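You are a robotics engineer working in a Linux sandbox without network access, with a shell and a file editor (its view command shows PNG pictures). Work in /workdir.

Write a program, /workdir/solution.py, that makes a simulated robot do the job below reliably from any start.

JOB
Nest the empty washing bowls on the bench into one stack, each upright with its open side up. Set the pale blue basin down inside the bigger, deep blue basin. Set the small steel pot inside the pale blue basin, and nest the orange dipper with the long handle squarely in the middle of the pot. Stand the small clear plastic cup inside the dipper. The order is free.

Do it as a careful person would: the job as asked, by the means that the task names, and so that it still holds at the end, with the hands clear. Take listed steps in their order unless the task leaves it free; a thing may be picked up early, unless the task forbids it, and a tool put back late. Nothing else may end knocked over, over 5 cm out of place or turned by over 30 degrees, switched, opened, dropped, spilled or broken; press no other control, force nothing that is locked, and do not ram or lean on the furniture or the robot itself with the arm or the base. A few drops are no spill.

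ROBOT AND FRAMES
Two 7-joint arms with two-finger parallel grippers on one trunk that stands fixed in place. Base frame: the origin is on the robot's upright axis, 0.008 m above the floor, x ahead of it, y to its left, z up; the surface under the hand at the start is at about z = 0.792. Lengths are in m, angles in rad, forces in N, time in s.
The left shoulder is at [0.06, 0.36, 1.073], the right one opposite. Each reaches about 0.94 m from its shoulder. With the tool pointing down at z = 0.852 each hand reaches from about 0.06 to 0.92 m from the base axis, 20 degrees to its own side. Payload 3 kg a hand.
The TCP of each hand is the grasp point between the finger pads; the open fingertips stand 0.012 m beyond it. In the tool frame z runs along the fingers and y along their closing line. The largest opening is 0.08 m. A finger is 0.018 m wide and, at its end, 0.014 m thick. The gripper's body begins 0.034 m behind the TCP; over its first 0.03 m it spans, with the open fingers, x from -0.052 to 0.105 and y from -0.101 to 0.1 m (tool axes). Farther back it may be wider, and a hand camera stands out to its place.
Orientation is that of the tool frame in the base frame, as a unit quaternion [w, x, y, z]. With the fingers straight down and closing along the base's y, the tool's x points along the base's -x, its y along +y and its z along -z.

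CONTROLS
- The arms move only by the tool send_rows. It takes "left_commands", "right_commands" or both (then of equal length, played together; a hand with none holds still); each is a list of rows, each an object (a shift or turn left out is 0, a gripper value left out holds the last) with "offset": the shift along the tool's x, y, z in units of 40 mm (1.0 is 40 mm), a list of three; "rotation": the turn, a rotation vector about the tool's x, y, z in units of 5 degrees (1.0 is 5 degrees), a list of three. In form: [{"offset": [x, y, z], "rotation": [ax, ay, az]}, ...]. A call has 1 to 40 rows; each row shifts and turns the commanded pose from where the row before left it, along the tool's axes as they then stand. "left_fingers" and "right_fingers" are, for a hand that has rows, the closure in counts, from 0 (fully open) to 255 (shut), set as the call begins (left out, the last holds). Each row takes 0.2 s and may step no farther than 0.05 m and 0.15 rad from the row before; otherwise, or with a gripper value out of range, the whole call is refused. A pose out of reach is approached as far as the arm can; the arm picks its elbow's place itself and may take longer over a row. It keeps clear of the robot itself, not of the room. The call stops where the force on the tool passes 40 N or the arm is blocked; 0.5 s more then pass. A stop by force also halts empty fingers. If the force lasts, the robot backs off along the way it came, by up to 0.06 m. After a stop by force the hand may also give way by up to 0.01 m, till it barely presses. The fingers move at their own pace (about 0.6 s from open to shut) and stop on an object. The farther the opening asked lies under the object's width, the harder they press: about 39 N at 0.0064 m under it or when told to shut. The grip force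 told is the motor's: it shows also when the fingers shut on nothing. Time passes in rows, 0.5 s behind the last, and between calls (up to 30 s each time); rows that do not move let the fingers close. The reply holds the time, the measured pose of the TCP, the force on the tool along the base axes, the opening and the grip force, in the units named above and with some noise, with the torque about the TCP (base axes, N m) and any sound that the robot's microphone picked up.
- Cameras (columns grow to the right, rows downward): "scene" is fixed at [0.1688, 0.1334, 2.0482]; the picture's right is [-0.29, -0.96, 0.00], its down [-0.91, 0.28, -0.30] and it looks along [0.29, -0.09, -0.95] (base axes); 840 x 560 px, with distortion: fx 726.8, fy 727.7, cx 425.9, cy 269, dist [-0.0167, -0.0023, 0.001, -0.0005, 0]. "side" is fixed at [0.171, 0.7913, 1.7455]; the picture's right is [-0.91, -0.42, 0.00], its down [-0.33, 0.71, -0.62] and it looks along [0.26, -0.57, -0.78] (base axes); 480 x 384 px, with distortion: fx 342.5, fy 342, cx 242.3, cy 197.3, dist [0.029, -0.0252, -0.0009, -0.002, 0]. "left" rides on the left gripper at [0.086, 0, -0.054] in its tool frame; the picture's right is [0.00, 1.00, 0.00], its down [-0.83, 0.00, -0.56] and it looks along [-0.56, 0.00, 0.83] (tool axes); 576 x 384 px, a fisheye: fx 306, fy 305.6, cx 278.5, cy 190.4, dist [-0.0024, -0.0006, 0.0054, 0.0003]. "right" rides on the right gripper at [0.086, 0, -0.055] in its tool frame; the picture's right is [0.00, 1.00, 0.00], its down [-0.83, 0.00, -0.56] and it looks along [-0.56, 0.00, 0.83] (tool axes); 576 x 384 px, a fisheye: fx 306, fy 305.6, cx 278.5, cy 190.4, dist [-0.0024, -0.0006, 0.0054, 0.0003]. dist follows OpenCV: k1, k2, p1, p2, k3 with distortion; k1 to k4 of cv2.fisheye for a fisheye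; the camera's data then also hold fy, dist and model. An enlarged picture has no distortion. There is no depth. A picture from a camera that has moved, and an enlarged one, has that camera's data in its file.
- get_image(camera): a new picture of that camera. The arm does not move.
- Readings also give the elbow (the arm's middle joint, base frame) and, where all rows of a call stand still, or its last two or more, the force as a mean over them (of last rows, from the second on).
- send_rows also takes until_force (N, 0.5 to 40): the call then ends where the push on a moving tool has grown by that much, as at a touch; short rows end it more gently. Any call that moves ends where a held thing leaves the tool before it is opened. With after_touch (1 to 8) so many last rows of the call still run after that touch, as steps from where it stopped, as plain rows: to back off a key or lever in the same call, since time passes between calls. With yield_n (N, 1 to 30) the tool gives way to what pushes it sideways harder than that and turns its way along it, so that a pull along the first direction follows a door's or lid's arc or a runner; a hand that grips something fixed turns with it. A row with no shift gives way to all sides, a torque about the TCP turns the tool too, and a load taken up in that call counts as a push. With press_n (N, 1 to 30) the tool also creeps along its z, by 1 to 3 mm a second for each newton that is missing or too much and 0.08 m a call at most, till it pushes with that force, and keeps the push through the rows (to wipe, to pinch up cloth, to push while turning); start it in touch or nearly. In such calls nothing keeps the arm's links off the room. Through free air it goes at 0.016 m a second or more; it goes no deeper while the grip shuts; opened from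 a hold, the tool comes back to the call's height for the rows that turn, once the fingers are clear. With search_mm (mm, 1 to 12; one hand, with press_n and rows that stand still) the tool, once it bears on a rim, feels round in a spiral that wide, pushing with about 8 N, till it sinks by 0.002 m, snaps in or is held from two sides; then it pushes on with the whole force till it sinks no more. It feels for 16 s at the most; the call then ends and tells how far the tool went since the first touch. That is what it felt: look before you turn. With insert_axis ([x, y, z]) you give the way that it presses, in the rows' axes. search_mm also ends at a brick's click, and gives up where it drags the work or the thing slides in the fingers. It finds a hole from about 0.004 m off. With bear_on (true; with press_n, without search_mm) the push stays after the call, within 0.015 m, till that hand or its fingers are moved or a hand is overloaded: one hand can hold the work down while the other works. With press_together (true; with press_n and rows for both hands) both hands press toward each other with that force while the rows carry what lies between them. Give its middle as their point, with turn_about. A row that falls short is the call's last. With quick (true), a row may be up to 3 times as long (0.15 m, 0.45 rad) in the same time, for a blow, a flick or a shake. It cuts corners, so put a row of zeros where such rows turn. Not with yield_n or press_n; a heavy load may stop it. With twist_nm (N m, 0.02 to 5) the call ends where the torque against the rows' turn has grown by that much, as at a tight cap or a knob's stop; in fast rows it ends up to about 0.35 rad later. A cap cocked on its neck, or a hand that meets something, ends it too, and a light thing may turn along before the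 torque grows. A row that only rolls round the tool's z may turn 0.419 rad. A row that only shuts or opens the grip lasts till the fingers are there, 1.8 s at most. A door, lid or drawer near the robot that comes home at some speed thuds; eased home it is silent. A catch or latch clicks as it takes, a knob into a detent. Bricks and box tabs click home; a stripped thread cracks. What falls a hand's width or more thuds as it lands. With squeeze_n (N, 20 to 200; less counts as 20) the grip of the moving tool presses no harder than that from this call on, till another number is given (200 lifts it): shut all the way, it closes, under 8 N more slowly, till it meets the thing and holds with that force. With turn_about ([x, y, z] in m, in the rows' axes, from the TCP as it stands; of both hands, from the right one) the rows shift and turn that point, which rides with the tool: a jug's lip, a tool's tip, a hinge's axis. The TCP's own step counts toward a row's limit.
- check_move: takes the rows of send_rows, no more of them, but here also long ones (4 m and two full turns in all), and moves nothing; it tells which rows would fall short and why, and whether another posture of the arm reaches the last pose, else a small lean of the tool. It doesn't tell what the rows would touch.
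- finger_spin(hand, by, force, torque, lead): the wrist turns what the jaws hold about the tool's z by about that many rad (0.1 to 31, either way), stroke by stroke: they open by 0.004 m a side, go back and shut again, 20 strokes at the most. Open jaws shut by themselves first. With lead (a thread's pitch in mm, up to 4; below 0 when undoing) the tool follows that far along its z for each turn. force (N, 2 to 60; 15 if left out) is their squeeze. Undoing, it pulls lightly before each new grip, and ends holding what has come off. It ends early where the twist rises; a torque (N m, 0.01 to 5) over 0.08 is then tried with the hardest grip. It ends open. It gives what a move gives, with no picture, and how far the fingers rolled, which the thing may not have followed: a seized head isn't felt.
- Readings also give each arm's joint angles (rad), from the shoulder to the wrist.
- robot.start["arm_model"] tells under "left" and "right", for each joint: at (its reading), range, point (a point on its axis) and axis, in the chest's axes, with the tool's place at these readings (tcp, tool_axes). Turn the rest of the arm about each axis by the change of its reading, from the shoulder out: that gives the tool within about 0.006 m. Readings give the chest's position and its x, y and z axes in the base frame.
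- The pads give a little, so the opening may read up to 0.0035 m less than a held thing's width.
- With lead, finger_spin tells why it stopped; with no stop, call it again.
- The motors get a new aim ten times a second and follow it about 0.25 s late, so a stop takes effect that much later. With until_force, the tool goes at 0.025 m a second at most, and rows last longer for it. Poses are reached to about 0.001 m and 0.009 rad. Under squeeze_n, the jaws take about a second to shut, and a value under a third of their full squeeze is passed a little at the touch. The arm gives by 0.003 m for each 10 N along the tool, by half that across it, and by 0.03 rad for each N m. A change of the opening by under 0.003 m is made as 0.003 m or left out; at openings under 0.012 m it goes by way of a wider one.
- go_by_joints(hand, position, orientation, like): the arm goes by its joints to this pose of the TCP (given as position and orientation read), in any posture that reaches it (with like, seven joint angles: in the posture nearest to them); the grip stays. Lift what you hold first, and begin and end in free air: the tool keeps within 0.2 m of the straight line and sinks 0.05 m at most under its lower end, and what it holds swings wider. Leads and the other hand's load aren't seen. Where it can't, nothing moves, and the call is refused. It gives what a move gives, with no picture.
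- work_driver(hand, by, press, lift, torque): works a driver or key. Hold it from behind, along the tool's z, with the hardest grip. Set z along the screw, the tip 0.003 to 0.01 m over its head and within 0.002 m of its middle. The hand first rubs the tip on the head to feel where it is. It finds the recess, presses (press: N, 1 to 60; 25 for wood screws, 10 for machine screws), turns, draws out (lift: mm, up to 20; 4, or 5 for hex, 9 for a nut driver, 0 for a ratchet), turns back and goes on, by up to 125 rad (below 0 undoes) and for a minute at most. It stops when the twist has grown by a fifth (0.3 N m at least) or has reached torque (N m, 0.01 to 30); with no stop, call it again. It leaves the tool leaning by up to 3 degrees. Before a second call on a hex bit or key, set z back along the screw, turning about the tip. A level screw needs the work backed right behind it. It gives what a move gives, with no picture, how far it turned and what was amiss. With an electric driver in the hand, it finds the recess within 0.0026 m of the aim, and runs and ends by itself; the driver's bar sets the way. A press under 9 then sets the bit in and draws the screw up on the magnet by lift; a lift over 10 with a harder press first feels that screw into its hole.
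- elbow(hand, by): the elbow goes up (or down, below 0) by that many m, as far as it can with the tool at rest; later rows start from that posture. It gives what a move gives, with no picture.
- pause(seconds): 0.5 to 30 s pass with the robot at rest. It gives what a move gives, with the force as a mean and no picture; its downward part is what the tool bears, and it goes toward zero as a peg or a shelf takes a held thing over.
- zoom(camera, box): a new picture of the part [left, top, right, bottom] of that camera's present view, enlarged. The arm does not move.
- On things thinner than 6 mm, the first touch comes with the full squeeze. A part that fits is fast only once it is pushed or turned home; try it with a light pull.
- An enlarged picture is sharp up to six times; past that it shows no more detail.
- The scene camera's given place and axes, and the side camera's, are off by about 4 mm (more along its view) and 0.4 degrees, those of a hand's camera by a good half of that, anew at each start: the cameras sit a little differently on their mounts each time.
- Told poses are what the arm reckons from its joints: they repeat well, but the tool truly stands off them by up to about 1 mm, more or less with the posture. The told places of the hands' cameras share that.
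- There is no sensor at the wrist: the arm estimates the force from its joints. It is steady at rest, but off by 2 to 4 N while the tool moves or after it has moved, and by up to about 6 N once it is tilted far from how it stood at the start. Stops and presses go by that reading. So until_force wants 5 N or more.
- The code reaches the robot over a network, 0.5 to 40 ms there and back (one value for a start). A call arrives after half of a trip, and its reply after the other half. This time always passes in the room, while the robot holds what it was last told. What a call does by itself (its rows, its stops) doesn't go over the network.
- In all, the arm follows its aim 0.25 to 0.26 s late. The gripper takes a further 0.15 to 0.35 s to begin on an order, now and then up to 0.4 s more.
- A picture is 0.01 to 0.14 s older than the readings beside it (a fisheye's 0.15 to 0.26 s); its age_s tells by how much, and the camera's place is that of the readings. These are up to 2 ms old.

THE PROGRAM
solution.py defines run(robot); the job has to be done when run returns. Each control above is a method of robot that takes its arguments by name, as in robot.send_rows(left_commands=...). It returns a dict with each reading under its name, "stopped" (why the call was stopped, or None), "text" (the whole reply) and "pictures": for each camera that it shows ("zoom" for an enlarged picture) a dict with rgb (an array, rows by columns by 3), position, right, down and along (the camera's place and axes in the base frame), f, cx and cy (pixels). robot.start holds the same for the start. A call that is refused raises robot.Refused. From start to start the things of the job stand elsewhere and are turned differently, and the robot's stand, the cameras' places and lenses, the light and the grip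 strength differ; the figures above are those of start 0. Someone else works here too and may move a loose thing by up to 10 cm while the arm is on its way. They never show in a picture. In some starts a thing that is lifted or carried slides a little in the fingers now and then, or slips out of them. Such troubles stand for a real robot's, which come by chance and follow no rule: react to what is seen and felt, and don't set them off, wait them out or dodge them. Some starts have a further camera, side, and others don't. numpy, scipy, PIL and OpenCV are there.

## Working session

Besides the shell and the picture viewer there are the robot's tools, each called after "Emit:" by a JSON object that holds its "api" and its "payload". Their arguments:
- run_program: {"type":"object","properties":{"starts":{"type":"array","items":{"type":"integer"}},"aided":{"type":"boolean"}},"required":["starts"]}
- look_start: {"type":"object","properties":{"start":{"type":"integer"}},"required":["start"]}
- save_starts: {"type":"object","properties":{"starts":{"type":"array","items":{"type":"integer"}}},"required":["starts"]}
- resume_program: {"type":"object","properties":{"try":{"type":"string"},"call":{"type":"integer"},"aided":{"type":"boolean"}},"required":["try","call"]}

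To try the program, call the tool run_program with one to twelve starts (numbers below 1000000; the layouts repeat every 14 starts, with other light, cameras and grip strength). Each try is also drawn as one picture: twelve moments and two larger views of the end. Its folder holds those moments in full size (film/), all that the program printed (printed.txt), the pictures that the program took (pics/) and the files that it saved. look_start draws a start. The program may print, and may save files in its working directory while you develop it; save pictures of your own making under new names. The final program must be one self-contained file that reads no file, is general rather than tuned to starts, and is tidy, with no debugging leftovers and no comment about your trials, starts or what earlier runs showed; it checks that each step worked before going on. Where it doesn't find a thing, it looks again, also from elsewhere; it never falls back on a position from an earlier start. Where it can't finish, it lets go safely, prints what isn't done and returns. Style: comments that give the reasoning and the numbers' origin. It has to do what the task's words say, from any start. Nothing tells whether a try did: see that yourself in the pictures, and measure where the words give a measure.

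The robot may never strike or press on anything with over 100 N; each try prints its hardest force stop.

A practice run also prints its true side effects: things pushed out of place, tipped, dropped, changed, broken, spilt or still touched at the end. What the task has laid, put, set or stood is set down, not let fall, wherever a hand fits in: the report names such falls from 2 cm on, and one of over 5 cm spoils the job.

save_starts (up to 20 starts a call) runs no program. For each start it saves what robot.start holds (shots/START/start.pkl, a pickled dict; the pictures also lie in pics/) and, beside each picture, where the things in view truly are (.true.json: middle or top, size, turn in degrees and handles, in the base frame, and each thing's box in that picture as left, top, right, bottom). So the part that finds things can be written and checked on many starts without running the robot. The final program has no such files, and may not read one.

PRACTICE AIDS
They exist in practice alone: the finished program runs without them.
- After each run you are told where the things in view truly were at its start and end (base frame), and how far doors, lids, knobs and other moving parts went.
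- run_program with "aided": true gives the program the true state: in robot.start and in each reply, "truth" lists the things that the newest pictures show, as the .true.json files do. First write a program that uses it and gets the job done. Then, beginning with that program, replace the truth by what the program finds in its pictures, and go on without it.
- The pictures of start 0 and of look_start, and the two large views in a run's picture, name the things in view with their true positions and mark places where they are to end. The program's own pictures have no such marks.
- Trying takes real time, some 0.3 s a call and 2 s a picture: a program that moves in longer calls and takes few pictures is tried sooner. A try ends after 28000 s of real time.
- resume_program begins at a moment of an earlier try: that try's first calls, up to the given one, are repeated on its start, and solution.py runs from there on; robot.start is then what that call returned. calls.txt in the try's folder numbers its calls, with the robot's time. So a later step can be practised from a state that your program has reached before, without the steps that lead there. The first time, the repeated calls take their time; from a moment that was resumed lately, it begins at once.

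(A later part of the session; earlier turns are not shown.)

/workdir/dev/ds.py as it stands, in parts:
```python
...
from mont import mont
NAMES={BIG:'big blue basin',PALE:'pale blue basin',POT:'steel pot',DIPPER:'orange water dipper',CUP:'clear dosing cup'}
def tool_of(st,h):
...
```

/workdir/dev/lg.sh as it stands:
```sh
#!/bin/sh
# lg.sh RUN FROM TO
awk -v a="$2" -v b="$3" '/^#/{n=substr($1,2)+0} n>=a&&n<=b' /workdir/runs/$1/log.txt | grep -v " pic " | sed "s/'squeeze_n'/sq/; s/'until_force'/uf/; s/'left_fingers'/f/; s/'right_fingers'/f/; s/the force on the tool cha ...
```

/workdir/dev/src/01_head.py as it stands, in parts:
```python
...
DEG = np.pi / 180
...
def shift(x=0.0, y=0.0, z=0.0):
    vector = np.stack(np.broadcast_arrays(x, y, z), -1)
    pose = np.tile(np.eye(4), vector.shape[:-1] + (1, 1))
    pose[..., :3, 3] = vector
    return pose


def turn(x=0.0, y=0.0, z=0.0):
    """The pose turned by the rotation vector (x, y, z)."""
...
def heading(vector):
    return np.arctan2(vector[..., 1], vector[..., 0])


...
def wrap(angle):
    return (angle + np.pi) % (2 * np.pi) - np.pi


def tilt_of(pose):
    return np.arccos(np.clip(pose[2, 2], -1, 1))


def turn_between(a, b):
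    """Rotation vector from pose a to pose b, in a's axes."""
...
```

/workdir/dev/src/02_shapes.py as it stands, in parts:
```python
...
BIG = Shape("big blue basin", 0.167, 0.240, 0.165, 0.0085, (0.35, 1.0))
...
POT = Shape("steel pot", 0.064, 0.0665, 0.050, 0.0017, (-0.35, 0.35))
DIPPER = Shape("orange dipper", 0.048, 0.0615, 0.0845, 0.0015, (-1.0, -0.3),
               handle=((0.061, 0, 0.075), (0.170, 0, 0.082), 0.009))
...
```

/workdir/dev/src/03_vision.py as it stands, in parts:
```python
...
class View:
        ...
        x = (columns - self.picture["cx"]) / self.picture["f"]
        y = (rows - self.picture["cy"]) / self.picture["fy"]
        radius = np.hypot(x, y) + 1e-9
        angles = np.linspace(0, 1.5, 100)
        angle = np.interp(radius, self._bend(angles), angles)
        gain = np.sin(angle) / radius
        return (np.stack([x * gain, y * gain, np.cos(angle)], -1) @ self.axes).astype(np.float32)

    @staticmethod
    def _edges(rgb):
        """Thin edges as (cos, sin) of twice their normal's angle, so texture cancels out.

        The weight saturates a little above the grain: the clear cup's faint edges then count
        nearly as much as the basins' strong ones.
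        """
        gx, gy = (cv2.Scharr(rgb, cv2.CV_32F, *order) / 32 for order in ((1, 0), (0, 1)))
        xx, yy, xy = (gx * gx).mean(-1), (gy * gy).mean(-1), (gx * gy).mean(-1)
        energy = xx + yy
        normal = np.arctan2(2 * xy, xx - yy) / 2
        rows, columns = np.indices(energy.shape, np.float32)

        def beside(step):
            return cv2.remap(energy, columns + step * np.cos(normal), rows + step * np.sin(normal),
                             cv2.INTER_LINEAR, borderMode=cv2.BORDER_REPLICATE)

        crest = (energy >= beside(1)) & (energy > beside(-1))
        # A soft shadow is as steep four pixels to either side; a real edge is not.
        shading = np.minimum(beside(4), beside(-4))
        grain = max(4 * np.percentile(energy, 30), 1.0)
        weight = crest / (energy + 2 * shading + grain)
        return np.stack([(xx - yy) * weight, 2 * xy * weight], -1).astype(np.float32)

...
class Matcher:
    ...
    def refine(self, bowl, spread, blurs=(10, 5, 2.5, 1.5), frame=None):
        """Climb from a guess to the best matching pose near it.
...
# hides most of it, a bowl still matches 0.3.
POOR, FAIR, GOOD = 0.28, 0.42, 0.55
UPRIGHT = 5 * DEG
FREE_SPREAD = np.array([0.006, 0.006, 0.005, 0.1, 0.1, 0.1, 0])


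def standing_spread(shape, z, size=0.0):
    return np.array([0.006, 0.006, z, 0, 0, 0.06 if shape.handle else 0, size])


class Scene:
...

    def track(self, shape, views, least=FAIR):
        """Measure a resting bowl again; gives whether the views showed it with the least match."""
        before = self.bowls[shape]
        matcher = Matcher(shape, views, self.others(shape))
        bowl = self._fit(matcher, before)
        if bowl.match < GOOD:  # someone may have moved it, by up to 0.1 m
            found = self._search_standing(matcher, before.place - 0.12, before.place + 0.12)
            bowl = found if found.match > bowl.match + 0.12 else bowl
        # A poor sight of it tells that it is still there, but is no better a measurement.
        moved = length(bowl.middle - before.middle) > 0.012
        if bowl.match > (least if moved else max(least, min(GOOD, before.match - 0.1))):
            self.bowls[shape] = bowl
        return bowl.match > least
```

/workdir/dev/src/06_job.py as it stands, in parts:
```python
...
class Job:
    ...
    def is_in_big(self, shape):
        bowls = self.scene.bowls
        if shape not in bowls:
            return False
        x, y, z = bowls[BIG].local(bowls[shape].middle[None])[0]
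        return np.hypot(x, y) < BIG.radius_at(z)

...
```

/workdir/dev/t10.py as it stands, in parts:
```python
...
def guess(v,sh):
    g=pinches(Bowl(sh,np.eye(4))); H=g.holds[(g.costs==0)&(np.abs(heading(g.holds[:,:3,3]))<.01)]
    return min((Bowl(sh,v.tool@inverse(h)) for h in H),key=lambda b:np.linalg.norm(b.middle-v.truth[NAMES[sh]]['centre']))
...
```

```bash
        poses = turns.reshape(-1, 4, 4) @ shift(z=-bowl.shape.height / 2)
        x, y, _ = self._free_spot(bowl)
        return shift(x, y, self.scene.bench - apply(poses, bowl.skin())[..., 2].min(1)) @ poses

    def _stack_goals(self, shape):
        bowls, turns = self.scene.bowls, YAWS
        place = bowls[beneath(shape)].place
        if shape is POT:
            # The handle will point toward the arm that brings the dipper: the shortest reach.
            shoulder = self.nearest_arm(bowls.get(DIPPER, bowls[POT]).place).shoulder
            place = place + POT_OFFSET * unit(level(place - shoulder))
        if shape is DIPPER:  # the handle points across the pale basin's middle
            turns = turn(z=heading(bowls[PALE].place - place) + np.array([0, -10, 10]) * DEG)
        x, y, _ = place
        return shift(x, y, self.scene.support(shape, x, y)) @ turns

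    def _free_spot(self, bowl):
        """A spot between those that the bowls have left, since no other things stand there."""
        scene = self.scene
        left = [scene.first_seen[shape].place for shape in (PALE, POT, DIPPER)
                if shape in scene.first_seen]
        spots = np.array([a + share * (b - a) for share in (0.5, 0.25, 0.75, 0.0, 1.0)
                          for a, b in zip(left, np.roll(left, -1, 0))])
        gaps = room(at_height(shift(*spots.T), scene.bench), bowl.skin(), scene.others(bowl.shape))
        return spots[np.argmax(np.minimum(gaps, 0.12))]  # the first with room for the hand

    def tools(self, bowl, holds, aim):
        """The tool's poses at the goals, for each goal and each of the holds."""
        how = HANDLING[bowl.shape]
        if aim == NEST:
            holds = tipped(bowl, holds, how.tip, how.aside)
        return self.goals(bowl, aim)[:, None] @ holds

    def _effort(self, arm, poses):
        """The cost of getting an arm down to the poses. Its wrist is some 0.14 m thick."""
        gaps = self.scene.bowls[BIG].distance(arm.wrist(poses)) - 0.07
        return arm.strain(poses) + arm.strain(self.high(poses)) + tightness(gaps)

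    def _pick_costs(self, bowl, picks):
        scene, hand = self.scene, hand_points(HANDLING[bowl.shape].gap)
        way_in = np.array([picks, picks @ shift(z=-0.02), picks @ HOVER])
        way_down = shift(z=np.array([[0.04], [0.08]])) @ way_in[-1]
        gaps = room(np.concatenate([way_in, way_down]), hand, scene.others(bowl.shape), scene.bench)
        return np.where(room(way_in, hand, [bowl]).min(0) > 0.002, tightness(gaps.min(0)), np.inf)

    def _put_costs(self, bowl, holds, aim, starts, arms):
        """The tool's poses at the goals, and for each arm the cost of going there from starts."""
        scene, how = self.scene, HANDLING[bowl.shape]
        puts = self.tools(bowl, holds, aim)
        hand = hand_points(how.stack_gap if aim == NEST else how.gap)
        costs = (tightness(room(puts, hand, scene.others(bowl.shape), scene.bench), 0.0012)
                 + 0.2 * np.linalg.norm((puts - starts)[..., :3, :3], axis=(-2, -1)))
        stages = [puts]
        if aim == NEST and bowl.shape is PALE:
            stages.append(self.goals(bowl, aim)[:, None] @ tipped(bowl, holds, *LOWERING[-1]))
        return puts, np.array([costs + self._effort(arm, np.array(stages)).max(0) for arm in arms])

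    def ways_to_pick(self, bowl, aims):
        """Yields arm, hold and the tool's poses for picking and putting, the easiest first."""
        grips = clasps(bowl) if bowl.shape is CUP else pinches(bowl)
        costs = grips.costs + self._pick_costs(bowl, bowl.pose @ grips.picks)
        usable = np.isfinite(costs)
        if not usable.any():
            return
        picks, holds = bowl.pose @ grips.picks[usable], grips.holds[usable]
        costs = np.array([costs[usable] + self._effort(arm, picks) for arm in self.arms])
        for aim in aims:
            puts, put_costs = self._put_costs(bowl, holds, aim, picks, self.arms)
            for arm, goal, grip in cheapest(costs[:, None] + put_costs):
                yield self.arms[arm], holds[grip], picks[grip], puts[goal, grip]

    def ways_to_put(self, arm, bowl, hold, aims):
        """Yields aim, index of the goal and the tool's pose for a held bowl, the easiest first."""
        for aim in aims:
            puts, costs = self._put_costs(bowl, hold[None], aim, arm.pose, [arm])
            for _, goal, _ in cheapest(costs):
                yield aim, goal, puts[goal, 0]


EOF
python - <<'EOF'
p='02_shapes.py'; s=open(p).read()
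s=s.replace('''ORDER = (BIG, PALE, POT, DIPPER, CUP)
''','''ORDER = (BIG, PALE, POT, DIPPER, CUP)


def beneath(shape):
    return ORDER[ORDER.index(shape) - 1]
''')
open(p,'w').write(s)
EOF
cat > 06_job.py <<'EOF'
# ---------------------------------------------------------------------------------------------
# The job
# ---------------------------------------------------------------------------------------------

LOOKING = DOWN @ turn(y=15 * DEG)  # the hand camera then looks nearly straight down

# Where each hand looks from (ahead, to its own side, over the bench); the second round is for
# what the first did not show.
VIEWPOINTS = (((0.45, 0.55, 0.385), (0.45, 0.15, 0.385)),
              ((0.36, 0.78, 0.32), (0.62, 0.38, 0.30), (0.36, 0.05, 0.32)))

MAX_STEPS = 50  # the job takes 9 when nothing goes wrong, righting a fallen cup 6 more


@dataclass(eq=False)
class Load:
    """A bowl in a hand; hold is the tool's pose in the bowl's frame."""
    arm: Arm
    shape: Shape
    hold: np.ndarray
    aims: tuple
    tries: int = 0


class Job:
    def __init__(self, robot):
        self.mishaps = (Setback, robot.Refused)
        self.arms = [Arm(robot, "left"), Arm(robot, "right")]
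        self.scene = Scene()
        self.planner = Planner(self.scene, self.arms)
        self.load = None
        self.set_down = set()  # the bowls that a hand has lowered into the stack

    # Getting about. One arm works at a time, while the other waits at its side.

    def rise(self, arm):
        high = self.planner.high(arm.pose)
        if arm.pose[2, 3] < high[2, 3] - 0.01:
            arm.move(high, pace=NEAR_PACE)

    def travel(self, arm, pose):
        if not np.allclose(arm.pose, pose, atol=0.02):
            self.rise(arm)
            arm.move(pose)

    def park(self, arm):
        pose = shift(0.33, 0.62 * arm.outward) @ turn(z=-45 * DEG * arm.outward) @ DOWN
        self.travel(arm, self.planner.high(pose))

    def make_way_for(self, arm):
        self.park(self.arms[1 - self.arms.index(arm)])

    # Looking

    def look_from(self, arm, poses):
        self.make_way_for(arm)
        views = []
        for pose in poses:
            self.travel(arm, pose)
            views.append(arm.look())
        if arm.mount_error.any():
            return views
        arm.mount_error = mount_error(views)
        return [View(view.picture, view.tool, view.opening, arm.mount_error) for view in views]

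    def look_at(self, arm, place):
        """Views from either side of a place, far enough apart to show depth and tilt."""
        away = level(place - arm.shoulder)
        facing = shift(*arm.shoulder) @ turn(z=heading(away))
        reach = np.clip(length(away) - 0.05, 0.35, 0.6)
        poses = facing @ shift(reach, np.array([-0.08, 0.08])) @ LOOKING
        return self.look_from(arm, self.planner.high(poses))

    def survey(self):
        """Find every bowl, from further viewpoints if the first ones don't show it."""
        views, missing = [], ORDER
        for viewpoints in VIEWPOINTS:
            x, y, z = np.transpose(viewpoints)
            for arm in self.arms:
                views += self.look_from(arm, shift(x, arm.outward * y, self.scene.bench + z) @ LOOKING)
            missing = [shape for shape in missing
                       if not (self.confirm(shape, views) or self.scene.find(shape, views))]
            missing = [shape for shape in missing if not self.look_for(shape)]
            if not missing:
                return

    def confirm(self, shape, views):
        """Whether a bowl still is about where it was. If it isn't, it counts as lost."""
        scene = self.scene
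        if shape is POT and shape in self.set_down:
            scene.track(shape, views, GOOD)  # the dipper may hide nearly all of it
        elif shape in scene.bowls and not scene.track(shape, views):
            self.lose(shape)
        return shape in scene.bowls

    def lose(self, shape):
        self.scene.lose(shape)
        self.set_down.discard(shape)

    def look_for(self, shape):
        """Look closely where a bowl was last seen; gives whether it is found, in whatever pose."""
        if shape not in self.scene.last_seen:
            return False
        place = self.scene.last_seen[shape].middle
        return self.scene.find_fallen(shape, self.look_at(self.planner.nearest_arm(place), place))

    def look_at_load(self):
        """Measure how the bowl hangs in the fingers; gives the view and whether it has slid."""
        scene, load = self.scene, self.load
        guess = replace(scene.bowls[load.shape], pose=load.arm.pose @ inverse(load.hold))
        scene.bowls[load.shape] = guess
        if not load.arm.holds_something:
            self.load = None
            self.lose(load.shape)
            raise Setback(f"the {load.shape.name} is not in the fingers")
        view = load.arm.look()
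        matcher = Matcher(load.shape, [view], scene.others(load.shape))
        # Between the pads it can shift and turn a little, but hardly move along the closing line.
        spread = np.array([0.002, 0.0005, 0.003, 0.05, 0.05, 0.06, 0])
        bowl = matcher.refine(guess, spread, frame=view.tool)
        if bowl.match < FAIR:
            bowl = matcher.refine(guess, 4 * spread, (20, 10, 5, 2.5, 1.5), view.tool)
        if bowl.match < FAIR:
            load.aims = (STAND, LAY)  # not knowing how it hangs, take it anew
            return view, True
        scene.bowls[load.shape] = bowl
        load.hold = inverse(bowl.pose) @ view.tool
        return view, bowl.pose[:3, 2] @ guess.pose[:3, 2] < np.cos(8 * DEG)

    # Picking and putting

    def pick(self, shape, aims):
        """Take a bowl in a grip that also serves its aim; gives False if there is none."""
        high, bowl = self.planner.high, self.scene.bowls[shape]
        for arm, hold, pick, put in self.planner.ways_to_pick(bowl, aims):
            self.make_way_for(arm)
            if arm.reaches(high(pick @ HOVER), pick, high(pick), high(put), put):
                break
        else:
            return False
        self.reach_for(arm, shape, inverse(bowl.pose) @ pick)
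        self.set_down.discard(shape)
        self.load = Load(arm, shape, hold, aims)
        arm.set_jaws(0, HANDLING[shape].squeeze)
        arm.move(shift(*self.way_out(self.scene.bowls[shape])) @ arm.pose, pace=NEAR_PACE)
        return True

    def reach_for(self, arm, shape, grip):
        """Bring the open jaws to a grip, measuring the bowl anew on the way."""
        bowls = self.scene.bowls
        planned = bowls[shape].pose @ grip
        arm.set_jaws(HANDLING[shape].gap)
        self.travel(arm, self.planner.high(planned @ HOVER))
        views = []
        for _ in ("from high up", "from close by"):
            views.append(arm.look())
            seen = self.scene.track(shape, views)
            pose = bowls[shape].pose @ grip
            if length((pose - planned)[:3, 3]) > 0.015:
                raise Setback(f"the {shape.name} has been moved")
            arm.move(pose @ HOVER, pace=NEAR_PACE)
        if not seen:
            raise Setback(f"the {shape.name} is not where it was")
        if arm.feel(pose):
            arm.move(pose @ HOVER, pace=NEAR_PACE)
            raise Setback(f"the hand met something on its way to the {shape.name}")

    def way_out(self, bowl):
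        """The first short lift, which also draws a bowl out from under the big basin's rim."""
        big = self.scene.bowls[BIG]
        if self.is_in_big(bowl.shape):
            return 0.03 * UP
        nearest = length(level(apply(bowl.pose, bowl.skin()) - big.place)).min()
        overlap = big.scale * (BIG.rim + BIG.lip) + 0.012 - nearest
        return 0.03 * UP + max(overlap, 0) * unit(level(bowl.middle - big.place))

    def carry(self, end):
        """Take the load to above the end pose, no higher than it takes to clear every rim.

        It passes 6 cm over the bench and 3.5 cm over a bowl, and climbs on a ramp before one.
        """
        scene, load = self.scene, self.load
        poses = np.array([load.arm.pose] + load.arm.line(load.arm.pose, end))
        points = apply(poses, np.concatenate([apply(inverse(load.hold), scene.bowls[load.shape].skin()),
                                              hand_points(load.arm.opening)]))
        ground = scene.bench + 0.06
        for other in scene.others(load.shape):
            skin = apply(other.pose, other.skin())
            beside = length(level(points - other.middle)) - length(level(skin - other.middle)).max()
            ground = np.maximum(ground, skin[:, 2].max() + 0.035 - 1.5 * np.maximum(beside - 0.04, 0))
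        load.arm.move(*(shift(z=(ground - points[..., 2]).max(1)) @ poses))

    def put(self):
        """Set the load into the stack or, if it can't go there as it is held, on the bench."""
        scene, planner, load = self.scene, self.planner, self.load
        arm, shape, how = load.arm, load.shape, HANDLING[load.shape]
        load.tries += 1
        if load.tries > 3:
            load.aims = (STAND, LAY)
        self.look_at_load()
        for aim, goal, end in planner.ways_to_put(arm, scene.bowls[shape], load.hold, load.aims):
            if load.tries < 6 and arm.reaches(planner.high(arm.pose), planner.high(end), end):
                break
        else:
            self.let_go()
            raise Setback(f"no place for the {shape.name} is within reach")
        self.carry(planner.goals(scene.bowls[shape], aim)[goal] @ load.hold)

        # One picture shows both the load and the bowl beneath, so the camera's errors cancel.
        for _ in ("from high up", "from close by"):
            view, slid = self.look_at_load()
            if aim == NEST and slid:
                raise Setback(f"the {shape.name} has slid in the fingers")
            if aim == NEST and not scene.track(beneath(shape), [view], POOR):
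                raise Setback(f"the {beneath(shape).name} is not in sight")
            end = planner.tools(scene.bowls[shape], load.hold[None], aim)[goal, 0]
            arm.move(shift(z=0.06) @ end, pace=NEAR_PACE)

        # The cameras tell the height to some 4 mm, so the last bit goes by touch.
        arm.feel(shift(z=-0.008) @ end)
        if not arm.holds_something or aim == NEST and arm.pose[2, 3] > end[2, 3] + 0.012:
            raise Setback(f"the {shape.name} did not get down to its place")
        bowl = replace(scene.bowls[shape], pose=planner.goals(scene.bowls[shape], aim)[goal], match=0)
        if aim == NEST and shape is PALE:
            arm.set_jaws(0, 20)  # lightly, so that the rim can turn between the pads
            arm.move(*(bowl.pose @ tipped(bowl, load.hold, *stage) for stage in LOWERING), pace=0.006)
        arm.set_jaws(how.stack_gap if aim == NEST else how.gap)
        self.load, scene.bowls[shape] = None, bowl
        if aim == NEST:
            self.set_down.add(shape)
        else:
            arm.move(arm.pose @ HOVER, pace=NEAR_PACE)
        self.check_put(arm, bowl, aim)

    def check_put(self, arm, bowl, aim):
        """Measure where the bowl has come to stand, and those in the stack beneath it."""
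        views = self.look_at(arm, bowl.middle)
        for shape in ORDER[:ORDER.index(bowl.shape) + 1] if aim == NEST else [bowl.shape]:
            if not self.confirm(shape, views):
                raise Setback(f"the {shape.name} is not where it was put")

    def let_go(self):
        """Lower the load where it is, until it touches, and open the jaws."""
        load, self.load = self.load, None
        self.lose(load.shape)
        load.arm.feel(at_height(load.arm.pose, self.scene.bench + 0.015))
        load.arm.set_jaws(HANDLING[load.shape].gap)

    # Deciding

    def is_in_big(self, shape):
        bowls = self.scene.bowls
        if shape not in bowls:
            return False
        x, y, z = bowls[BIG].local(bowls[shape].middle[None])[0]
        return np.hypot(x, y) < BIG.radius_at(z)

    def is_nested(self, shape):
        bowl, under = (self.scene.bowls.get(each) for each in (shape, beneath(shape)))
        if bowl is None or under is None:
            return False
        offset, (least, most) = bowl.place - under.place, HANDLING[shape].offsets
        return (tilt_of(bowl.pose) < UPRIGHT and abs(offset[2] - FLOOR) < 0.015
                and least <= length(level(offset)) <= most)

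    def undone(self):
        """The lowest bowl that is not yet in its place, and all that belong above it."""
        return list(itertools.dropwhile(
            lambda shape: shape in self.set_down and self.is_nested(shape), ORDER[1:]))

    def pick_next(self):
        """Pick what brings the stack on; gives False if nothing does."""
        undone = self.undone()
        if not undone or not {BIG, undone[0]} <= self.scene.bowls.keys():
            return False
        # What has fallen into the stack comes out first. Where the hand can't get at it, the
        # stack is taken down from the top until it can.
        inside = [shape for shape in (CUP, DIPPER, POT) if self.is_in_big(shape)]
        strays = set(inside) & set(undone)
        for shape in inside if strays else undone[:1]:
            is_next = shape is undone[0] and strays <= {shape}
            if self.pick(shape, (NEST, STAND, LAY) if is_next else (STAND, LAY)):
                return True
            if is_next and self.is_nested(shape):  # it slipped into place, where no hand fits
                self.set_down.add(shape)
                return True
        return False

    def work(self):
        unsure = True
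        for _ in range(MAX_STEPS):
            try:
                if self.load:
                    self.put()
                elif unsure:
                    self.survey()
                    unsure = False
                elif not self.pick_next():
                    return
            except self.mishaps as mishap:
                print(f"Looking again: {mishap}")
                unsure = True

    def withdraw(self):
        """Leave both hands empty and clear of the work."""
        for arm in self.arms:
            try:
                if self.load and self.load.arm is arm:
                    self.let_go()
                self.park(arm)
            except self.mishaps as mishap:
                print(f"Not done: the {arm.side} hand is not clear: {mishap}")


def run(robot):
    job = Job(robot)
    job.work()
    job.withdraw()
    for shape in job.undone():
        print(f"Not done: the {shape.name} is not nested in the {beneath(shape).name}.")
EOF
cd .. && python - <<'EOF'
p='wrap.py'; s=open(p).read()
a=s.index("_hook(Job,'choose'"); b=s.index("_run=run")
s=s[:a]+'''_hook(Scene,'find_fallen',lambda s,r,sh,*a:_err(s.bowls.get(sh)))
_reach0=Job.reach_for
def _reach(self,arm,shape,grip):
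    b=self.scene.bowls[shape]; P=b.pose@grip
    print(f"    PICK {shape.name} {arm.side} az {heading(P[:3,3]-b.place)/DEG:.0f} z {np.round(P[:3,2],2)} x {np.round(P[:3,0],2)} rel {np.round(grip[:3,2],2)}")
    return _reach0(self,arm,shape,grip)
Job.reach_for=_reach
_cp0=Job.check_put
def _cp(self,arm,bowl,aim):
    print(('Looking ' if aim!=NEST else '    ')+'PUT',bowl.shape.name,aim); return _cp0(self,arm,bowl,aim)
Job.check_put=_cp
'''+s[b:]
s=s.replace("lambda s,r,sh,*a:_err(s.bowls.get(sh)))\n_hook(Matcher","lambda s,r,sh,*a:_err(s.bowls.get(sh))+('' if r else ' UNSEEN'))\n_hook(Matcher")
open(p,'w').write(s)
p='ds.py'; s=open(p).read()
open(p,'w').write(s)
EOF
cd /workdir && dev/build.sh wrap && grep -n "hand_boxes\|bowl_frame\|distance_to\|\.point(" solution.py
```

```text
(no output)
```

Emit:
{"api": "run_program", "payload": {"starts": [4,6], "aided": true}}

```text
start 4: the program ran to its end; ended at 357 s after 185 calls; force stops 0; side effects: none; picture: runs/013_start4/film.png
truly, at the start (base frame, m): pale blue basin middle [0.597, -0.215, 0.858], turned -94.0 degrees; big blue basin middle [0.597, 0.256, 0.881], turned -94.0 degrees; steel pot middle [0.387, -0.051, 0.818], turned -94.0 degrees; orange water dipper middle [0.368, -0.543, 0.839], turned -136.0 degrees; clear dosing cup middle [0.489, 0.722, 0.828], turned 30.0 degrees
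truly, at the end (base frame, m): pale blue basin middle [0.602, 0.259, 0.862], turned -47.0 degrees; big blue basin middle [0.597, 0.256, 0.881], turned -94.0 degrees; steel pot middle [0.62, 0.278, 0.826], turned -71.0 degrees; orange water dipper middle [0.577, 0.245, 0.851], turned -142.0 degrees; clear dosing cup middle [0.617, 0.28, 0.844], turned 33.0 degrees; sponge middle [0.538, -0.662, 0.809]; crumpled tissue middle [0.624, 0.632, 0.799], its own corners [[0.628, 0.579, 0.817], [0.61, 0.558, 0.793], [0.634, 0.705, 0.793], [0.64, 0.702, 0.819]], 29% lying open
truly, parts that move: green bench drawer slides from 0 (shut) to 330 (open) mm: 0 at the start, 0 to 0 on the way, 0 at the end; blue bench drawer slides from 0 (shut) to 330 (open) mm: 0 at the start, 0 to 0 on the way, 0 at the end; yellow bench drawer slides from 0 (shut) to 330 (open) mm: 0 at the start, 0 to 0 on the way, 0 at the end
Looking PUT orange dipper stand

start 6: the program ran to its end; ended at 833 s after 449 calls; force stops 0; side effects: none; picture: runs/013_start6/film.png
truly, at the start (base frame, m): pale blue basin middle [0.619, -0.177, 0.872], turned -86.0 degrees; big blue basin middle [0.556, 0.29, 0.895], turned -86.0 degrees; steel pot middle [0.389, -0.043, 0.832], turned -86.0 degrees; orange water dipper middle [0.409, -0.325, 0.852], turned -86.0 degrees; clear dosing cup middle [0.427, 0.758, 0.841], turned -58.0 degrees; green spout cap middle [0.85, -0.291, 1.037], turned -96.0 degrees; cream cleaner middle [0.856, 0.383, 1.565], turned -83.0 degrees; conditioner bottle middle [0.865, 0.256, 1.56], turned -88.0 degrees; cream cleaner middle [0.848, 0.483, 1.565], turned -91.0 degrees
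truly, at the end (base frame, m): pale blue basin middle [0.561, 0.278, 0.876], turned -26.0 degrees; big blue basin middle [0.556, 0.29, 0.895], turned -86.0 degrees; steel pot middle [0.577, 0.298, 0.84], turned -24.0 degrees; orange water dipper middle [0.343, -0.161, 0.852], turned 180.0 degrees; clear dosing cup middle [0.427, 0.758, 0.841], turned -58.0 degrees; crumpled tissue middle [0.529, 0.724, 0.813], its own corners [[0.54, 0.672, 0.83], [0.524, 0.649, 0.806], [0.528, 0.798, 0.806], [0.535, 0.795, 0.832]], 29% lying open; sponge middle [0.621, -0.628, 0.822]; crumpled tissue middle [0.622, 0.782, 0.842], its own corners [[0.637, 0.767, 0.806], [0.615, 0.72, 0.806], [0.57, 0.802, 0.889], [0.644, 0.858, 0.81]], 71% lying open; blue bench drawer middle [0.446, 0.51, 0.675], slid to 0.0 (shut 0.0, open 0.33)
truly, parts that move: green bench drawer slides from 0 (shut) to 330 (open) mm: 0 at the start, 0 to 0 on the way, 0 at the end; yellow bench drawer slides from 0 (shut) to 330 (open) mm: 0 at the start, 0 to 0 on the way, 0 at the end; blue bench drawer slides from 0 (shut) to 330 (open) mm: 0 at the start, 0 to 0 on the way, 0 at the end
Looking PUT orange dipper stand
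Looking again: the steel pot has been moved
Looking PUT orange dipper stand
Looking PUT orange dipper stand
Looking again: the steel pot has been moved
Looking PUT orange dipper stand
Looking PUT orange dipper stand
Looking again: the steel pot has been moved
Looking PUT orange dipper stand
Not done: the steel pot is not nested in the pale blue basin.
Not done: the orange dipper is not nested in the steel pot.
Not done: the clear cup is not nested in the orange dipper.
```

```bash
cd /workdir && dev/lg.sh 013_start6 56 128 | grep -v "^#[0-9]* t.* n[0-9]* \[" | cut -c1-170
```

```text
#56 t113.2 l n4 {sq: 200, f: 159} [0.543 0.25 0.858] F [-1.5, 0.7, -1.9] op 0.0298 0.1 
 PUT steel pot nest
 search big bl at [0.555 0.289 0.806] tilt 0.0 s 1.002 m 0.65 | err [-1.1 -0.6 0.2] truetilt 0 (0.3s)
 track big bl at [0.555 0.289 0.806] tilt 0.0 s 1.002 m 0.65 | err [-1.1 -0.6 0.2] truetilt 0 (0.7s)
 track pale b at [0.561 0.278 0.811] tilt 0.0 s 0.996 m 0.82 | err [-1. -1.7 1. ] truetilt 0 (0.4s)
 track steel at [0.577 0.3 0.814] tilt 0.0 s 0.991 m 0.82 | err [-0.9 -1.3 -0.2] truetilt 0 (0.4s)
#62 check every row is in reach
 PICK orange dipper left az -131 z [ 0.1 0.12 -0.99] x [-0.75 0.66 -0. ] rel [-0.11 0.11 -0.99]
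#63 t126.1 l n4 {sq: 200, f: 159} [0.538 0.386 1.087] F [-0.4, 0.4, -0.4] op 0.0298 0.0 
 track orange at [ 0.405 -0.272 0.807] tilt 0.0 s 0.995 m 0.77 | err [-0.4 -0. 1.5] truetilt 0 (0.3s)
 track orange at [ 0.404 -0.272 0.808] tilt 0.0 s 0.995 m 0.80 | err [-1.3 0. 2.2] truetilt 0 (0.5s)
#69 t139.7 l n13 {uf: 6} [ 0.365 -0.317 0.878] F [-0.4, 0.9, -0.5] op 0.0298 0.2 
#70 t141.4 l n4 {sq: 200, f: 255} [ 0.365 -0.317 0.879] F [-1.3, 1.0, 2.0] op 0.0037 39.1 
 look_at_load orange at [ 0.404 -0.275 0.836] tilt 1.3 s 0.995 m 0.73 | err [-1.3 0.6 2.1] truetilt 1 tcp r,z 0.0588 0.0702 (0.2s)
#73 check every row is in reach
 look_at_load orange at [0.575 0.302 1.007] tilt 0.4 s 0.995 m 0.70 | err [-2.3 2.2 1.8] truetilt 1 tcp r,z 0.0590 0.0700 (0.2s)
 track steel at [0.578 0.301 0.816] tilt 0.0 s 0.991 m 0.70 | err [-0.5 0.2 2.3] truetilt 0 (0.2s)
 look_at_load orange at [0.578 0.301 0.878] tilt 0.5 s 0.995 m 0.71 | err [-1.7 1.5 1.1] truetilt 0 tcp r,z 0.0594 0.0709 (0.2s)
 track steel at [0.58 0.301 0.818] tilt 0.0 s 0.991 m 0.58 | err [2.3 0.1 3.8] truetilt 0 (0.2s)
#79 t157.8 l n18 {uf: 6} [0.523 0.283 0.89 ] F [-0.4, 1.3, 0.5] op 0.0036 39.1 STOP stopped in row 18 (left hand): TOUCH
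#80 t159.5 l n4 {sq: 200, f: 172} [0.523 0.283 0.89 ] F [-0.1, 0.9, -0.2] op 0.0256 0.0 
 PUT orange dipper nest
 search big bl at [0.554 0.289 0.806] tilt 0.0 s 1.002 m 0.65 | err [-1.8 -0.7 0.1] truetilt 0 (0.3s)
 track big bl at [0.554 0.289 0.806] tilt 0.0 s 1.002 m 0.65 | err [-1.8 -0.7 0.1] truetilt 0 (0.8s)
 track pale b at [0.561 0.279 0.812] tilt 0.0 s 0.996 m 0.76 | err [-0.7 -1.1 1.2] truetilt 0 (0.4s)
 track steel at [0.575 0.307 0.84 ] tilt 13.4 s 0.991 m 0.64 | err [-0.6 0.5 25.3] truetilt 0 (0.4s)
 track orange at [0.579 0.3 0.82 ] tilt 0.0 s 0.995 m 0.79 | err [-0.4 0.3 1.6] truetilt 0 (0.6s)
#86 check every row is in reach
 PICK orange dipper left az -148 z [ 0.13 0.08 -0.99] x [-0.53 0.85 -0. ] rel [-0.14 0.08 -0.99]
#87 t174.1 l n4 {sq: 200, f: 159} [0.539 0.387 1.086] F [-0.9, 1.5, 1.2] op 0.0295 0.1 
 track orange at [0.58 0.301 0.821] tilt 0.0 s 0.995 m 0.80 | err [-0.1 1.2 3. ] truetilt 0 (0.3s)
 track orange at [0.579 0.3 0.82 ] tilt 0.0 s 0.995 m 0.81 | err [-0.8 0.4 2.2] truetilt 0 (0.5s)
#93 t185.1 l n13 {uf: 6} [0.529 0.269 0.889] F [-0.9, 1.4, -1.0] op 0.0295 0.0 
#94 t186.8 l n4 {sq: 200, f: 255} [0.529 0.269 0.89 ] F [-0.7, 0.7, 0.4] op 0.0039 39.1 
 look_at_load orange at [0.575 0.303 0.849] tilt 1.4 s 0.995 m 0.70 | err [-2.8 1.9 2. ] truetilt 1 tcp r,z 0.0591 0.0695 (0.2s)
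#97 check every row is in reach
 look_at_load orange at [ 0.398 -0.162 0.866] tilt 0.4 s 0.995 m 0.76 | err [-2.1 1.1 2.2] truetilt 0 tcp r,z 0.0587 0.0695 (0.2s)
 look_at_load orange at [ 0.396 -0.16 0.867] tilt 0.1 s 0.995 m 0.76 | err [-2.5 1.7 2.1] truetilt 0 tcp r,z 0.0589 0.0694 (0.2s)
#103 t200.8 l n17 {uf: 6} [ 0.346 -0.191 0.878] F [-1.2, 2.3, -1.4] op 0.0039 38.8 STOP stopped in row 17 (left hand): TOUCH
#104 t202.5 l n4 {sq: 200, f: 159} [ 0.346 -0.191 0.878] F [-1.1, 2.1, -1.7] op 0.0298 0.0 
Looking PUT orange dipper stand
 track orange at [ 0.397 -0.16 0.808] tilt 0.0 s 0.995 m 0.79 | err [-1.2 0.1 1.5] truetilt 0 (0.5s)
#111 check every row is in reach
 PICK steel pot left az -168 z [-0.06 0.21 -0.98] x [-0.07 0.97 0.21] rel [ 0.04 -0.01 -1. ]
#112 t214.6 l n4 {sq: 200, f: 159} [ 0.436 -0.074 1.086] F [0.5, 2.1, -1.0] op 0.0298 0.1 
 track steel at [0.577 0.302 0.816] tilt 0.0 s 0.991 m 0.76 | err [-1.1 0.6 2.3] truetilt 0 (0.2s)
Looking again: the steel pot has been moved
 track big bl at [0.554 0.292 0.809] tilt 0.0 s 1.002 m 0.63 | err [-1.8 2.2 3.3] truetilt 0 (0.8s)
 track pale b at [0.561 0.278 0.811] tilt 0.0 s 0.996 m 0.76 | err [-1.4 -1.7 0.9] truetilt 0 (0.8s)
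 track steel at [0.577 0.299 0.813] tilt 0.0 s 0.991 m 0.77 | err [-1.2 -2.3 -1.2] truetilt 0 (0.8s)
 track orange at [ 0.397 -0.162 0.807] tilt 0.0 s 0.995 m 0.75 | err [-0.6 -1.8 1.4] truetilt 0 (1.0s)
 track clear at [0.425 0.757 0.805] tilt 0.0 s 0.999 m 0.58 | err [-1.8 -1. -0.9] truetilt 0 (0.9s)
#125 check every row is in reach
 PICK orange dipper left az -148 z [ 0.13 0.08 -0.99] x [-0.53 0.85 -0. ] rel [-0.14 0.08 -0.99]
#126 t245.8 l n4 {sq: 200, f: 159} [0.331 0.619 1.085] F [-0.6, 0.5, -1.5] op 0.0298 0.1 
 track orange at [ 0.398 -0.16 0.807] tilt 0.0 s 0.995 m 0.77 | err [-0.3 -0.1 0.6] truetilt 0 (0.3s)
```

```bash
cd /workdir/dev/src && python - <<'EOF'
p='03_vision.py'; s=open(p).read()
a=s.index("    @staticmethod\n    def _fit"); b=s.index("    def track(")
s=s[:a]+'''    @staticmethod
    def _fit(matcher, guess):
        """The best pose near a guess. It takes two views and a clearly better fit to show a tilt."""
        def upright(bowl):
            pose = shift(*bowl.place) @ turn(z=heading(bowl.pose[:3, 0]))
            return matcher.refine(replace(bowl, pose=pose), standing_spread(bowl.shape, 0.003))

        if is_upright(guess) and len(matcher.views) == 1:
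            return upright(guess)
        free = matcher.refine(guess, FREE_SPREAD)
        if not is_upright(guess):
            return upright(free) if is_upright(free) else free
        standing = upright(guess)
        return standing if is_upright(free) or free.match < standing.match + 0.02 else free

'''+s[b:]
s=s.replace('''def standing_spread(''','''def is_upright(bowl):
    return bowl.pose[2, 2] > np.cos(5 * DEG)  # two views tell a tilt to about 2 degrees


def standing_spread(''')
s=s.replace("UPRIGHT = 5 * DEG\n","")
s=s.replace("POOR, FAIR, GOOD = 0.28, 0.42, 0.55","POOR, FAIR, GOOD, CLEAR = 0.28, 0.42, 0.55, 0.63").replace("min(GOOD, before.match - 0.1)","min(CLEAR, before.match - 0.1)")
open(p,'w').write(s)
p='06_job.py'; s=open(p).read()
s=s.replace('''        scene = self.scene
        if shape is POT and shape in self.set_down:
            scene.track(shape, views, GOOD)  # the dipper may hide nearly all of it
        elif shape in scene.bowls and not scene.track(shape, views):
''','''        scene = self.scene
        if shape is POT and POT in self.set_down:
            if DIPPER not in scene.bowls or self.is_in_big(DIPPER):
                return True  # the dipper hides it, and its own outline would pass for the pot's
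        if shape in scene.bowls and not scene.track(shape, views):
''')
s=s.replace("tilt_of(bowl.pose) < UPRIGHT","is_upright(bowl)")
open(p,'w').write(s)
p='01_head.py'; s=open(p).read()
s=s.replace('''def tilt_of(pose):
    return np.arccos(np.clip(pose[2, 2], -1, 1))


''','')
open(p,'w').write(s)
for p in('../wrap.py','../ds.py'):
    s=open(p).read()
    d="def tilt_of(pose): return np.arccos(np.clip(pose[2, 2], -1, 1))\n"
    s=s.replace("_N={BIG",d+"_N={BIG",1) if 'wrap' in p else s.replace("NAMES={BIG",d+"NAMES={BIG",1)
    open(p,'w').write(s)
EOF
cd /workdir && dev/build.sh wrap; dev/lg.sh 013_start4 158 190 | grep -v "^#[0-9]* t.* n[0-9]* \[" | cut -c1-170
```

```text
 track big bl at [0.601 0.247 0.789] tilt 0.0 s 0.998 m 0.60 | err [ 4.1 -8.5 -3. ] truetilt 0 (0.5s)
 track pale b at [0.602 0.258 0.801] tilt 0.0 s 0.986 m 0.73 | err [-0.3 -0.5 4.6] truetilt 0 (0.4s)
 search steel at [0.619 0.278 0.801] tilt 0.0 s 0.984 m 0.64 | err [-1.3 -1.4 0.9] truetilt 0 (0.3s)
 track steel at [0.619 0.278 0.801] tilt 0.0 s 0.984 m 0.64 | err [-1.3 -1.4 0.9] truetilt 0 (0.8s)
 track orange at [0.619 0.277 0.804] tilt 0.0 s 0.997 m 0.82 | err [-0.1 -0.7 -0.9] truetilt 0 (0.5s)
#161 check every row is in reach
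 PICK clear cup left az 0 z [ 0. -0. -1.] x [-0.87 0.5 -0. ] rel [ 0. -0. -1.]
#162 t312.3 l n4 {sq: 200, f: 0} [0.58 0.364 1.074] F [-1.0, -0.4, -1.8] op 0.0794 0.0 
 track clear at [0.489 0.721 0.79 ] tilt 0.0 s 1.007 m 0.76 | err [ 0.1 -0.9 -3.4] truetilt 0 (0.2s)
 track clear at [0.489 0.722 0.792] tilt 0.0 s 1.007 m 0.74 | err [-0.1 -0.3 -1.5] truetilt 0 (0.4s)
#168 t323.9 l n13 {uf: 6} [0.488 0.722 0.857] F [0.1, -0.4, -1.8] op 0.0794 0.0 
#169 t326.5 l n4 {sq: 20, f: 255} [0.488 0.722 0.857] F [-0.2, -0.4, -1.7] op 0.0598 17.2 
 look_at_load clear at [0.489 0.721 0.821] tilt 0.4 s 1.007 m 0.60 | err [ 0.5 -0.7 -0.8] truetilt 0 tcp r,z 0.0014 0.0656 (0.2s)
#172 check every row is in reach
 look_at_load clear at [0.62 0.278 0.99 ] tilt 0.1 s 1.007 m 0.55 | err [ 1.2 -0.4 -0.5] truetilt 0 tcp r,z 0.0013 0.0652 (0.2s)
 track orange at [0.618 0.279 0.806] tilt 0.0 s 0.997 m 0.74 | err [-0.4 0.7 0.6] truetilt 0 (0.3s)
 look_at_load clear at [0.619 0.279 0.871] tilt 0.1 s 1.007 m 0.64 | err [ 1.5 -0.3 -1.1] truetilt 0 tcp r,z 0.0014 0.0657 (0.2s)
 track orange at [0.618 0.279 0.805] tilt 0.0 s 0.997 m 0.61 | err [-0.6 1.2 0.4] truetilt 0 (0.2s)
#178 t342.0 l n18 {uf: 6} [0.617 0.28 0.874] F [-0.9, -0.5, -1.7] op 0.0598 17.3 STOP stopped in row 18 (left hand): TOUCH
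#179 t343.9 l n4 {sq: 200, f: 45} [0.617 0.28 0.874] F [-0.7, -0.2, -1.4] op 0.0658 0.1 
 PUT clear cup nest
 track big bl at [0.601 0.247 0.789] tilt 0.0 s 0.998 m 0.56 | err [ 4.4 -8.6 -2.8] truetilt 0 (0.4s)
 track pale b at [0.601 0.258 0.801] tilt 0.0 s 0.986 m 0.73 | err [-0.5 -0.8 4.7] truetilt 0 (0.4s)
 track steel at [0.626 0.276 0.799] tilt 0.0 s 0.984 m 0.57 | err [ 6.4 -2. -0.8] truetilt 0 (0.4s)
 track orange at [0.619 0.277 0.805] tilt 0.0 s 0.997 m 0.67 | err [ 0.4 -0.5 0.3] truetilt 0 (0.5s)
 track clear at [0.616 0.279 0.809] tilt 0.0 s 1.007 m 0.74 | err [-0.5 -1. 0. ] truetilt 0 (0.4s)
```

Emit:
{"api": "run_program", "payload": {"starts": [6,20,21,22], "aided": true}}

```text
start 6: the program ran to its end; ended at 1003 s after 625 calls; force stops 0; side effects: none; picture: runs/014_start6/film.png
truly, at the start (base frame, m): pale blue basin middle [0.619, -0.177, 0.872], turned -86.0 degrees; big blue basin middle [0.556, 0.29, 0.895], turned -86.0 degrees; steel pot middle [0.389, -0.043, 0.832], turned -86.0 degrees; orange water dipper middle [0.409, -0.325, 0.852], turned -86.0 degrees; clear dosing cup middle [0.427, 0.758, 0.841], turned -58.0 degrees; green spout cap middle [0.85, -0.291, 1.037], turned -96.0 degrees; cream cleaner middle [0.856, 0.383, 1.565], turned -83.0 degrees; conditioner bottle middle [0.865, 0.256, 1.56], turned -88.0 degrees; cream cleaner middle [0.848, 0.483, 1.565], turned -91.0 degrees
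truly, at the end (base frame, m): pale blue basin middle [0.545, 0.301, 0.876], turned -18.0 degrees; big blue basin middle [0.556, 0.289, 0.895], turned -86.0 degrees; steel pot middle [0.56, 0.322, 0.84], turned -81.0 degrees; orange water dipper middle [0.54, 0.273, 0.864], turned -112.0 degrees; clear dosing cup middle [0.504, -0.113, 0.841], turned -71.0 degrees; crumpled tissue middle [0.529, 0.724, 0.813], its own corners [[0.54, 0.672, 0.83], [0.524, 0.649, 0.806], [0.528, 0.798, 0.806], [0.535, 0.795, 0.832]], 29% lying open; sponge middle [0.621, -0.628, 0.822]; crumpled tissue middle [0.622, 0.782, 0.842], its own corners [[0.637, 0.767, 0.806], [0.615, 0.72, 0.806], [0.57, 0.802, 0.889], [0.644, 0.858, 0.81]], 71% lying open; blue bench drawer middle [0.446, 0.51, 0.675], slid to 0.0 (shut 0.0, open 0.33)
truly, parts that move: green bench drawer slides from 0 (shut) to 330 (open) mm: 0 at the start, 0 to 0 on the way, 0 at the end; yellow bench drawer slides from 0 (shut) to 330 (open) mm: 0 at the start, 0 to 0 on the way, 0 at the end; spray bottle trigger turns from 0 (shut) to 20 (open) degrees: -0 at the start, -0 to -0 on the way, -0 at the end; blue bench drawer slides from 0 (shut) to 330 (open) mm: 0 at the start, 0 to 0 on the way, 0 at the end
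Looking PUT clear cup stand
Looking PUT clear cup stand
Looking PUT clear cup stand
Looking PUT clear cup stand
Looking PUT clear cup stand
Looking PUT clear cup stand
Looking PUT clear cup stand
Looking PUT clear cup stand
Looking PUT clear cup stand
Looking PUT clear cup stand
Looking PUT clear cup stand
Looking PUT clear cup stand
Looking PUT clear cup stand
Looking PUT clear cup stand
Looking PUT clear cup stand
Looking PUT clear cup stand
Looking PUT clear cup stand
Looking PUT clear cup stand
Looking PUT clear cup stand
Looking PUT clear cup stand
Looking PUT clear cup stand
Not done: the clear cup is not nested in the orange dipper.

start 20: the program ran to its end; ended at 268 s after 134 calls; force stops 0; side effects: none; picture: runs/014_start20/film.png
truly, at the start (base frame, m): pale blue basin middle [0.619, -0.177, 0.872], turned -86.0 degrees; big blue basin middle [0.556, 0.29, 0.895], turned -86.0 degrees; steel pot middle [0.389, -0.043, 0.832], turned -86.0 degrees; orange water dipper middle [0.409, -0.325, 0.852], turned -86.0 degrees; clear dosing cup middle [0.427, 0.758, 0.841], turned -58.0 degrees; green spout cap middle [0.85, -0.291, 1.037], turned -96.0 degrees; conditioner bottle middle [0.865, 0.256, 1.56], turned -88.0 degrees
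truly, at the end (base frame, m): pale blue basin middle [0.569, 0.289, 0.876], turned -26.0 degrees; big blue basin middle [0.556, 0.289, 0.895], turned -86.0 degrees; steel pot middle [0.584, 0.31, 0.84], turned -73.0 degrees; orange water dipper middle [0.563, 0.261, 0.864], turned -111.0 degrees; clear dosing cup middle [0.581, 0.312, 0.857], turned -59.0 degrees; crumpled tissue middle [0.529, 0.724, 0.813], its own corners [[0.54, 0.672, 0.83], [0.524, 0.649, 0.806], [0.528, 0.798, 0.806], [0.535, 0.795, 0.832]], 29% lying open; sponge middle [0.621, -0.628, 0.822]; crumpled tissue middle [0.622, 0.782, 0.842], its own corners [[0.637, 0.767, 0.806], [0.615, 0.72, 0.806], [0.57, 0.802, 0.889], [0.644, 0.858, 0.81]], 71% lying open; blue bench drawer middle [0.446, 0.51, 0.675], slid to 0.0 (shut 0.0, open 0.33)
truly, parts that move: green bench drawer slides from 0 (shut) to 330 (open) mm: 0 at the start, 0 to 0 on the way, 0 at the end; yellow bench drawer slides from 0 (shut) to 330 (open) mm: 0 at the start, 0 to 0 on the way, 0 at the end; blue bench drawer slides from 0 (shut) to 330 (open) mm: 0 at the start, 0 to 0 on the way, 0 at the end
Looking again: the left hand did not arrive: stopped in row 12 (left hand): the held thing left the tool; the commanded pose is now the measured one
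Looking again: the orange dipper is not in the fingers
Not done: the orange dipper is not nested in the steel pot.
Not done: the clear cup is not nested in the orange dipper.

start 21: the program ran to its end; ended at 279 s after 133 calls; force stops 0; side effects: none; picture: runs/014_start21/film.png
truly, at the start (base frame, m): pale blue basin middle [0.64, -0.316, 0.868], turned -87.0 degrees; big blue basin middle [0.588, 0.152, 0.891], turned -87.0 degrees; steel pot middle [0.413, -0.177, 0.828], turned -87.0 degrees; orange water dipper middle [0.426, -0.46, 0.848], turned -87.0 degrees; clear dosing cup middle [0.532, 0.498, 0.837], turned 132.0 degrees
truly, at the end (base frame, m): pale blue basin middle [0.584, 0.156, 0.871], turned -42.0 degrees; big blue basin middle [0.588, 0.152, 0.891], turned -87.0 degrees; steel pot middle [0.605, 0.173, 0.836], turned -59.0 degrees; orange water dipper middle [0.559, 0.144, 0.86], turned -148.0 degrees; clear dosing cup middle [0.604, 0.176, 0.853], turned 116.0 degrees; crumpled tissue middle [0.564, 0.73, 0.808], its own corners [[0.573, 0.677, 0.826], [0.557, 0.654, 0.802], [0.565, 0.803, 0.802], [0.572, 0.801, 0.828]], 29% lying open; sponge middle [0.631, -0.767, 0.818]; crumpled tissue middle [0.658, 0.786, 0.838], its own corners [[0.672, 0.77, 0.802], [0.65, 0.724, 0.802], [0.606, 0.807, 0.885], [0.682, 0.861, 0.806]], 71% lying open; blue bench drawer middle [0.476, 0.518, 0.671], slid to 0.0 (shut 0.0, open 0.33)
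truly, parts that move: blue bench drawer slides from 0 (shut) to 330 (open) mm: 0 at the start, 0 to 0 on the way, 0 at the end
Looking again: the steel pot is not in the fingers
Not done: the orange dipper is not nested in the steel pot.
Not done: the clear cup is not nested in the orange dipper.

start 22: the program ran to its end; ended at 994 s after 608 calls; force stops 0; side effects: none; picture: runs/014_start22/film.png
truly, at the start (base frame, m): pale blue basin middle [0.61, -0.215, 0.862], turned -88.0 degrees; big blue basin middle [0.567, 0.254, 0.885], turned -88.0 degrees; steel pot middle [0.386, -0.072, 0.823], turned -88.0 degrees; orange water dipper middle [0.394, -0.355, 0.843], turned -88.0 degrees; clear dosing cup middle [0.49, 0.669, 0.832], turned 25.0 degrees; green spout cap middle [0.835, -0.339, 1.028], turned -98.0 degrees; body wash bottle middle [0.882, -0.196, 1.546], turned -87.0 degrees; toilet roll middle [0.914, -0.058, 1.503], turned -89.0 degrees
truly, at the end (base frame, m): pale blue basin middle [0.576, 0.261, 0.866], turned -28.0 degrees; big blue basin middle [0.567, 0.254, 0.885], turned -88.0 degrees; steel pot middle [0.596, 0.283, 0.831], turned -101.0 degrees; orange water dipper middle [0.572, 0.233, 0.855], turned -120.0 degrees; clear dosing cup middle [0.498, -0.144, 0.832], turned 58.0 degrees; crumpled tissue middle [0.557, 0.694, 0.803], its own corners [[0.566, 0.641, 0.821], [0.55, 0.618, 0.797], [0.56, 0.767, 0.797], [0.567, 0.765, 0.823]], 29% lying open; sponge middle [0.592, -0.666, 0.813]; crumpled tissue middle [0.653, 0.748, 0.832], its own corners [[0.667, 0.732, 0.797], [0.643, 0.686, 0.797], [0.601, 0.77, 0.879], [0.678, 0.823, 0.801]], 71% lying open; yellow bench drawer middle [0.496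, -0.609, 0.665], slid to 0.0 (shut 0.0, open 0.33)
truly, parts that move: green bench drawer slides from 0 (shut) to 330 (open) mm: 0 at the start, 0 to 0 on the way, 0 at the end; blue bench drawer slides from 0 (shut) to 330 (open) mm: 0 at the start, 0 to 0 on the way, 0 at the end; yellow bench drawer slides from 0 (shut) to 330 (open) mm: 0 at the start, 0 to 0 on the way, 0 at the end; spray bottle trigger turns from 0 (shut) to 20 (open) degrees: -0 at the start, -0 to -0 on the way, -0 at the end
Looking again: the steel pot is not in the fingers
Looking PUT clear cup stand
Looking PUT clear cup stand
Looking PUT clear cup stand
Looking PUT clear cup stand
Looking PUT clear cup stand
Looking PUT clear cup stand
Looking PUT clear cup stand
Looking PUT clear cup stand
Looking PUT clear cup stand
Looking PUT clear cup stand
Looking PUT clear cup stand
Looking PUT clear cup stand
Looking PUT clear cup stand
Looking PUT clear cup stand
Looking PUT clear cup stand
Looking PUT clear cup stand
Looking PUT clear cup stand
Looking PUT clear cup stand
Looking PUT clear cup stand
Looking PUT clear cup stand
Not done: the clear cup is not nested in the orange dipper.
```

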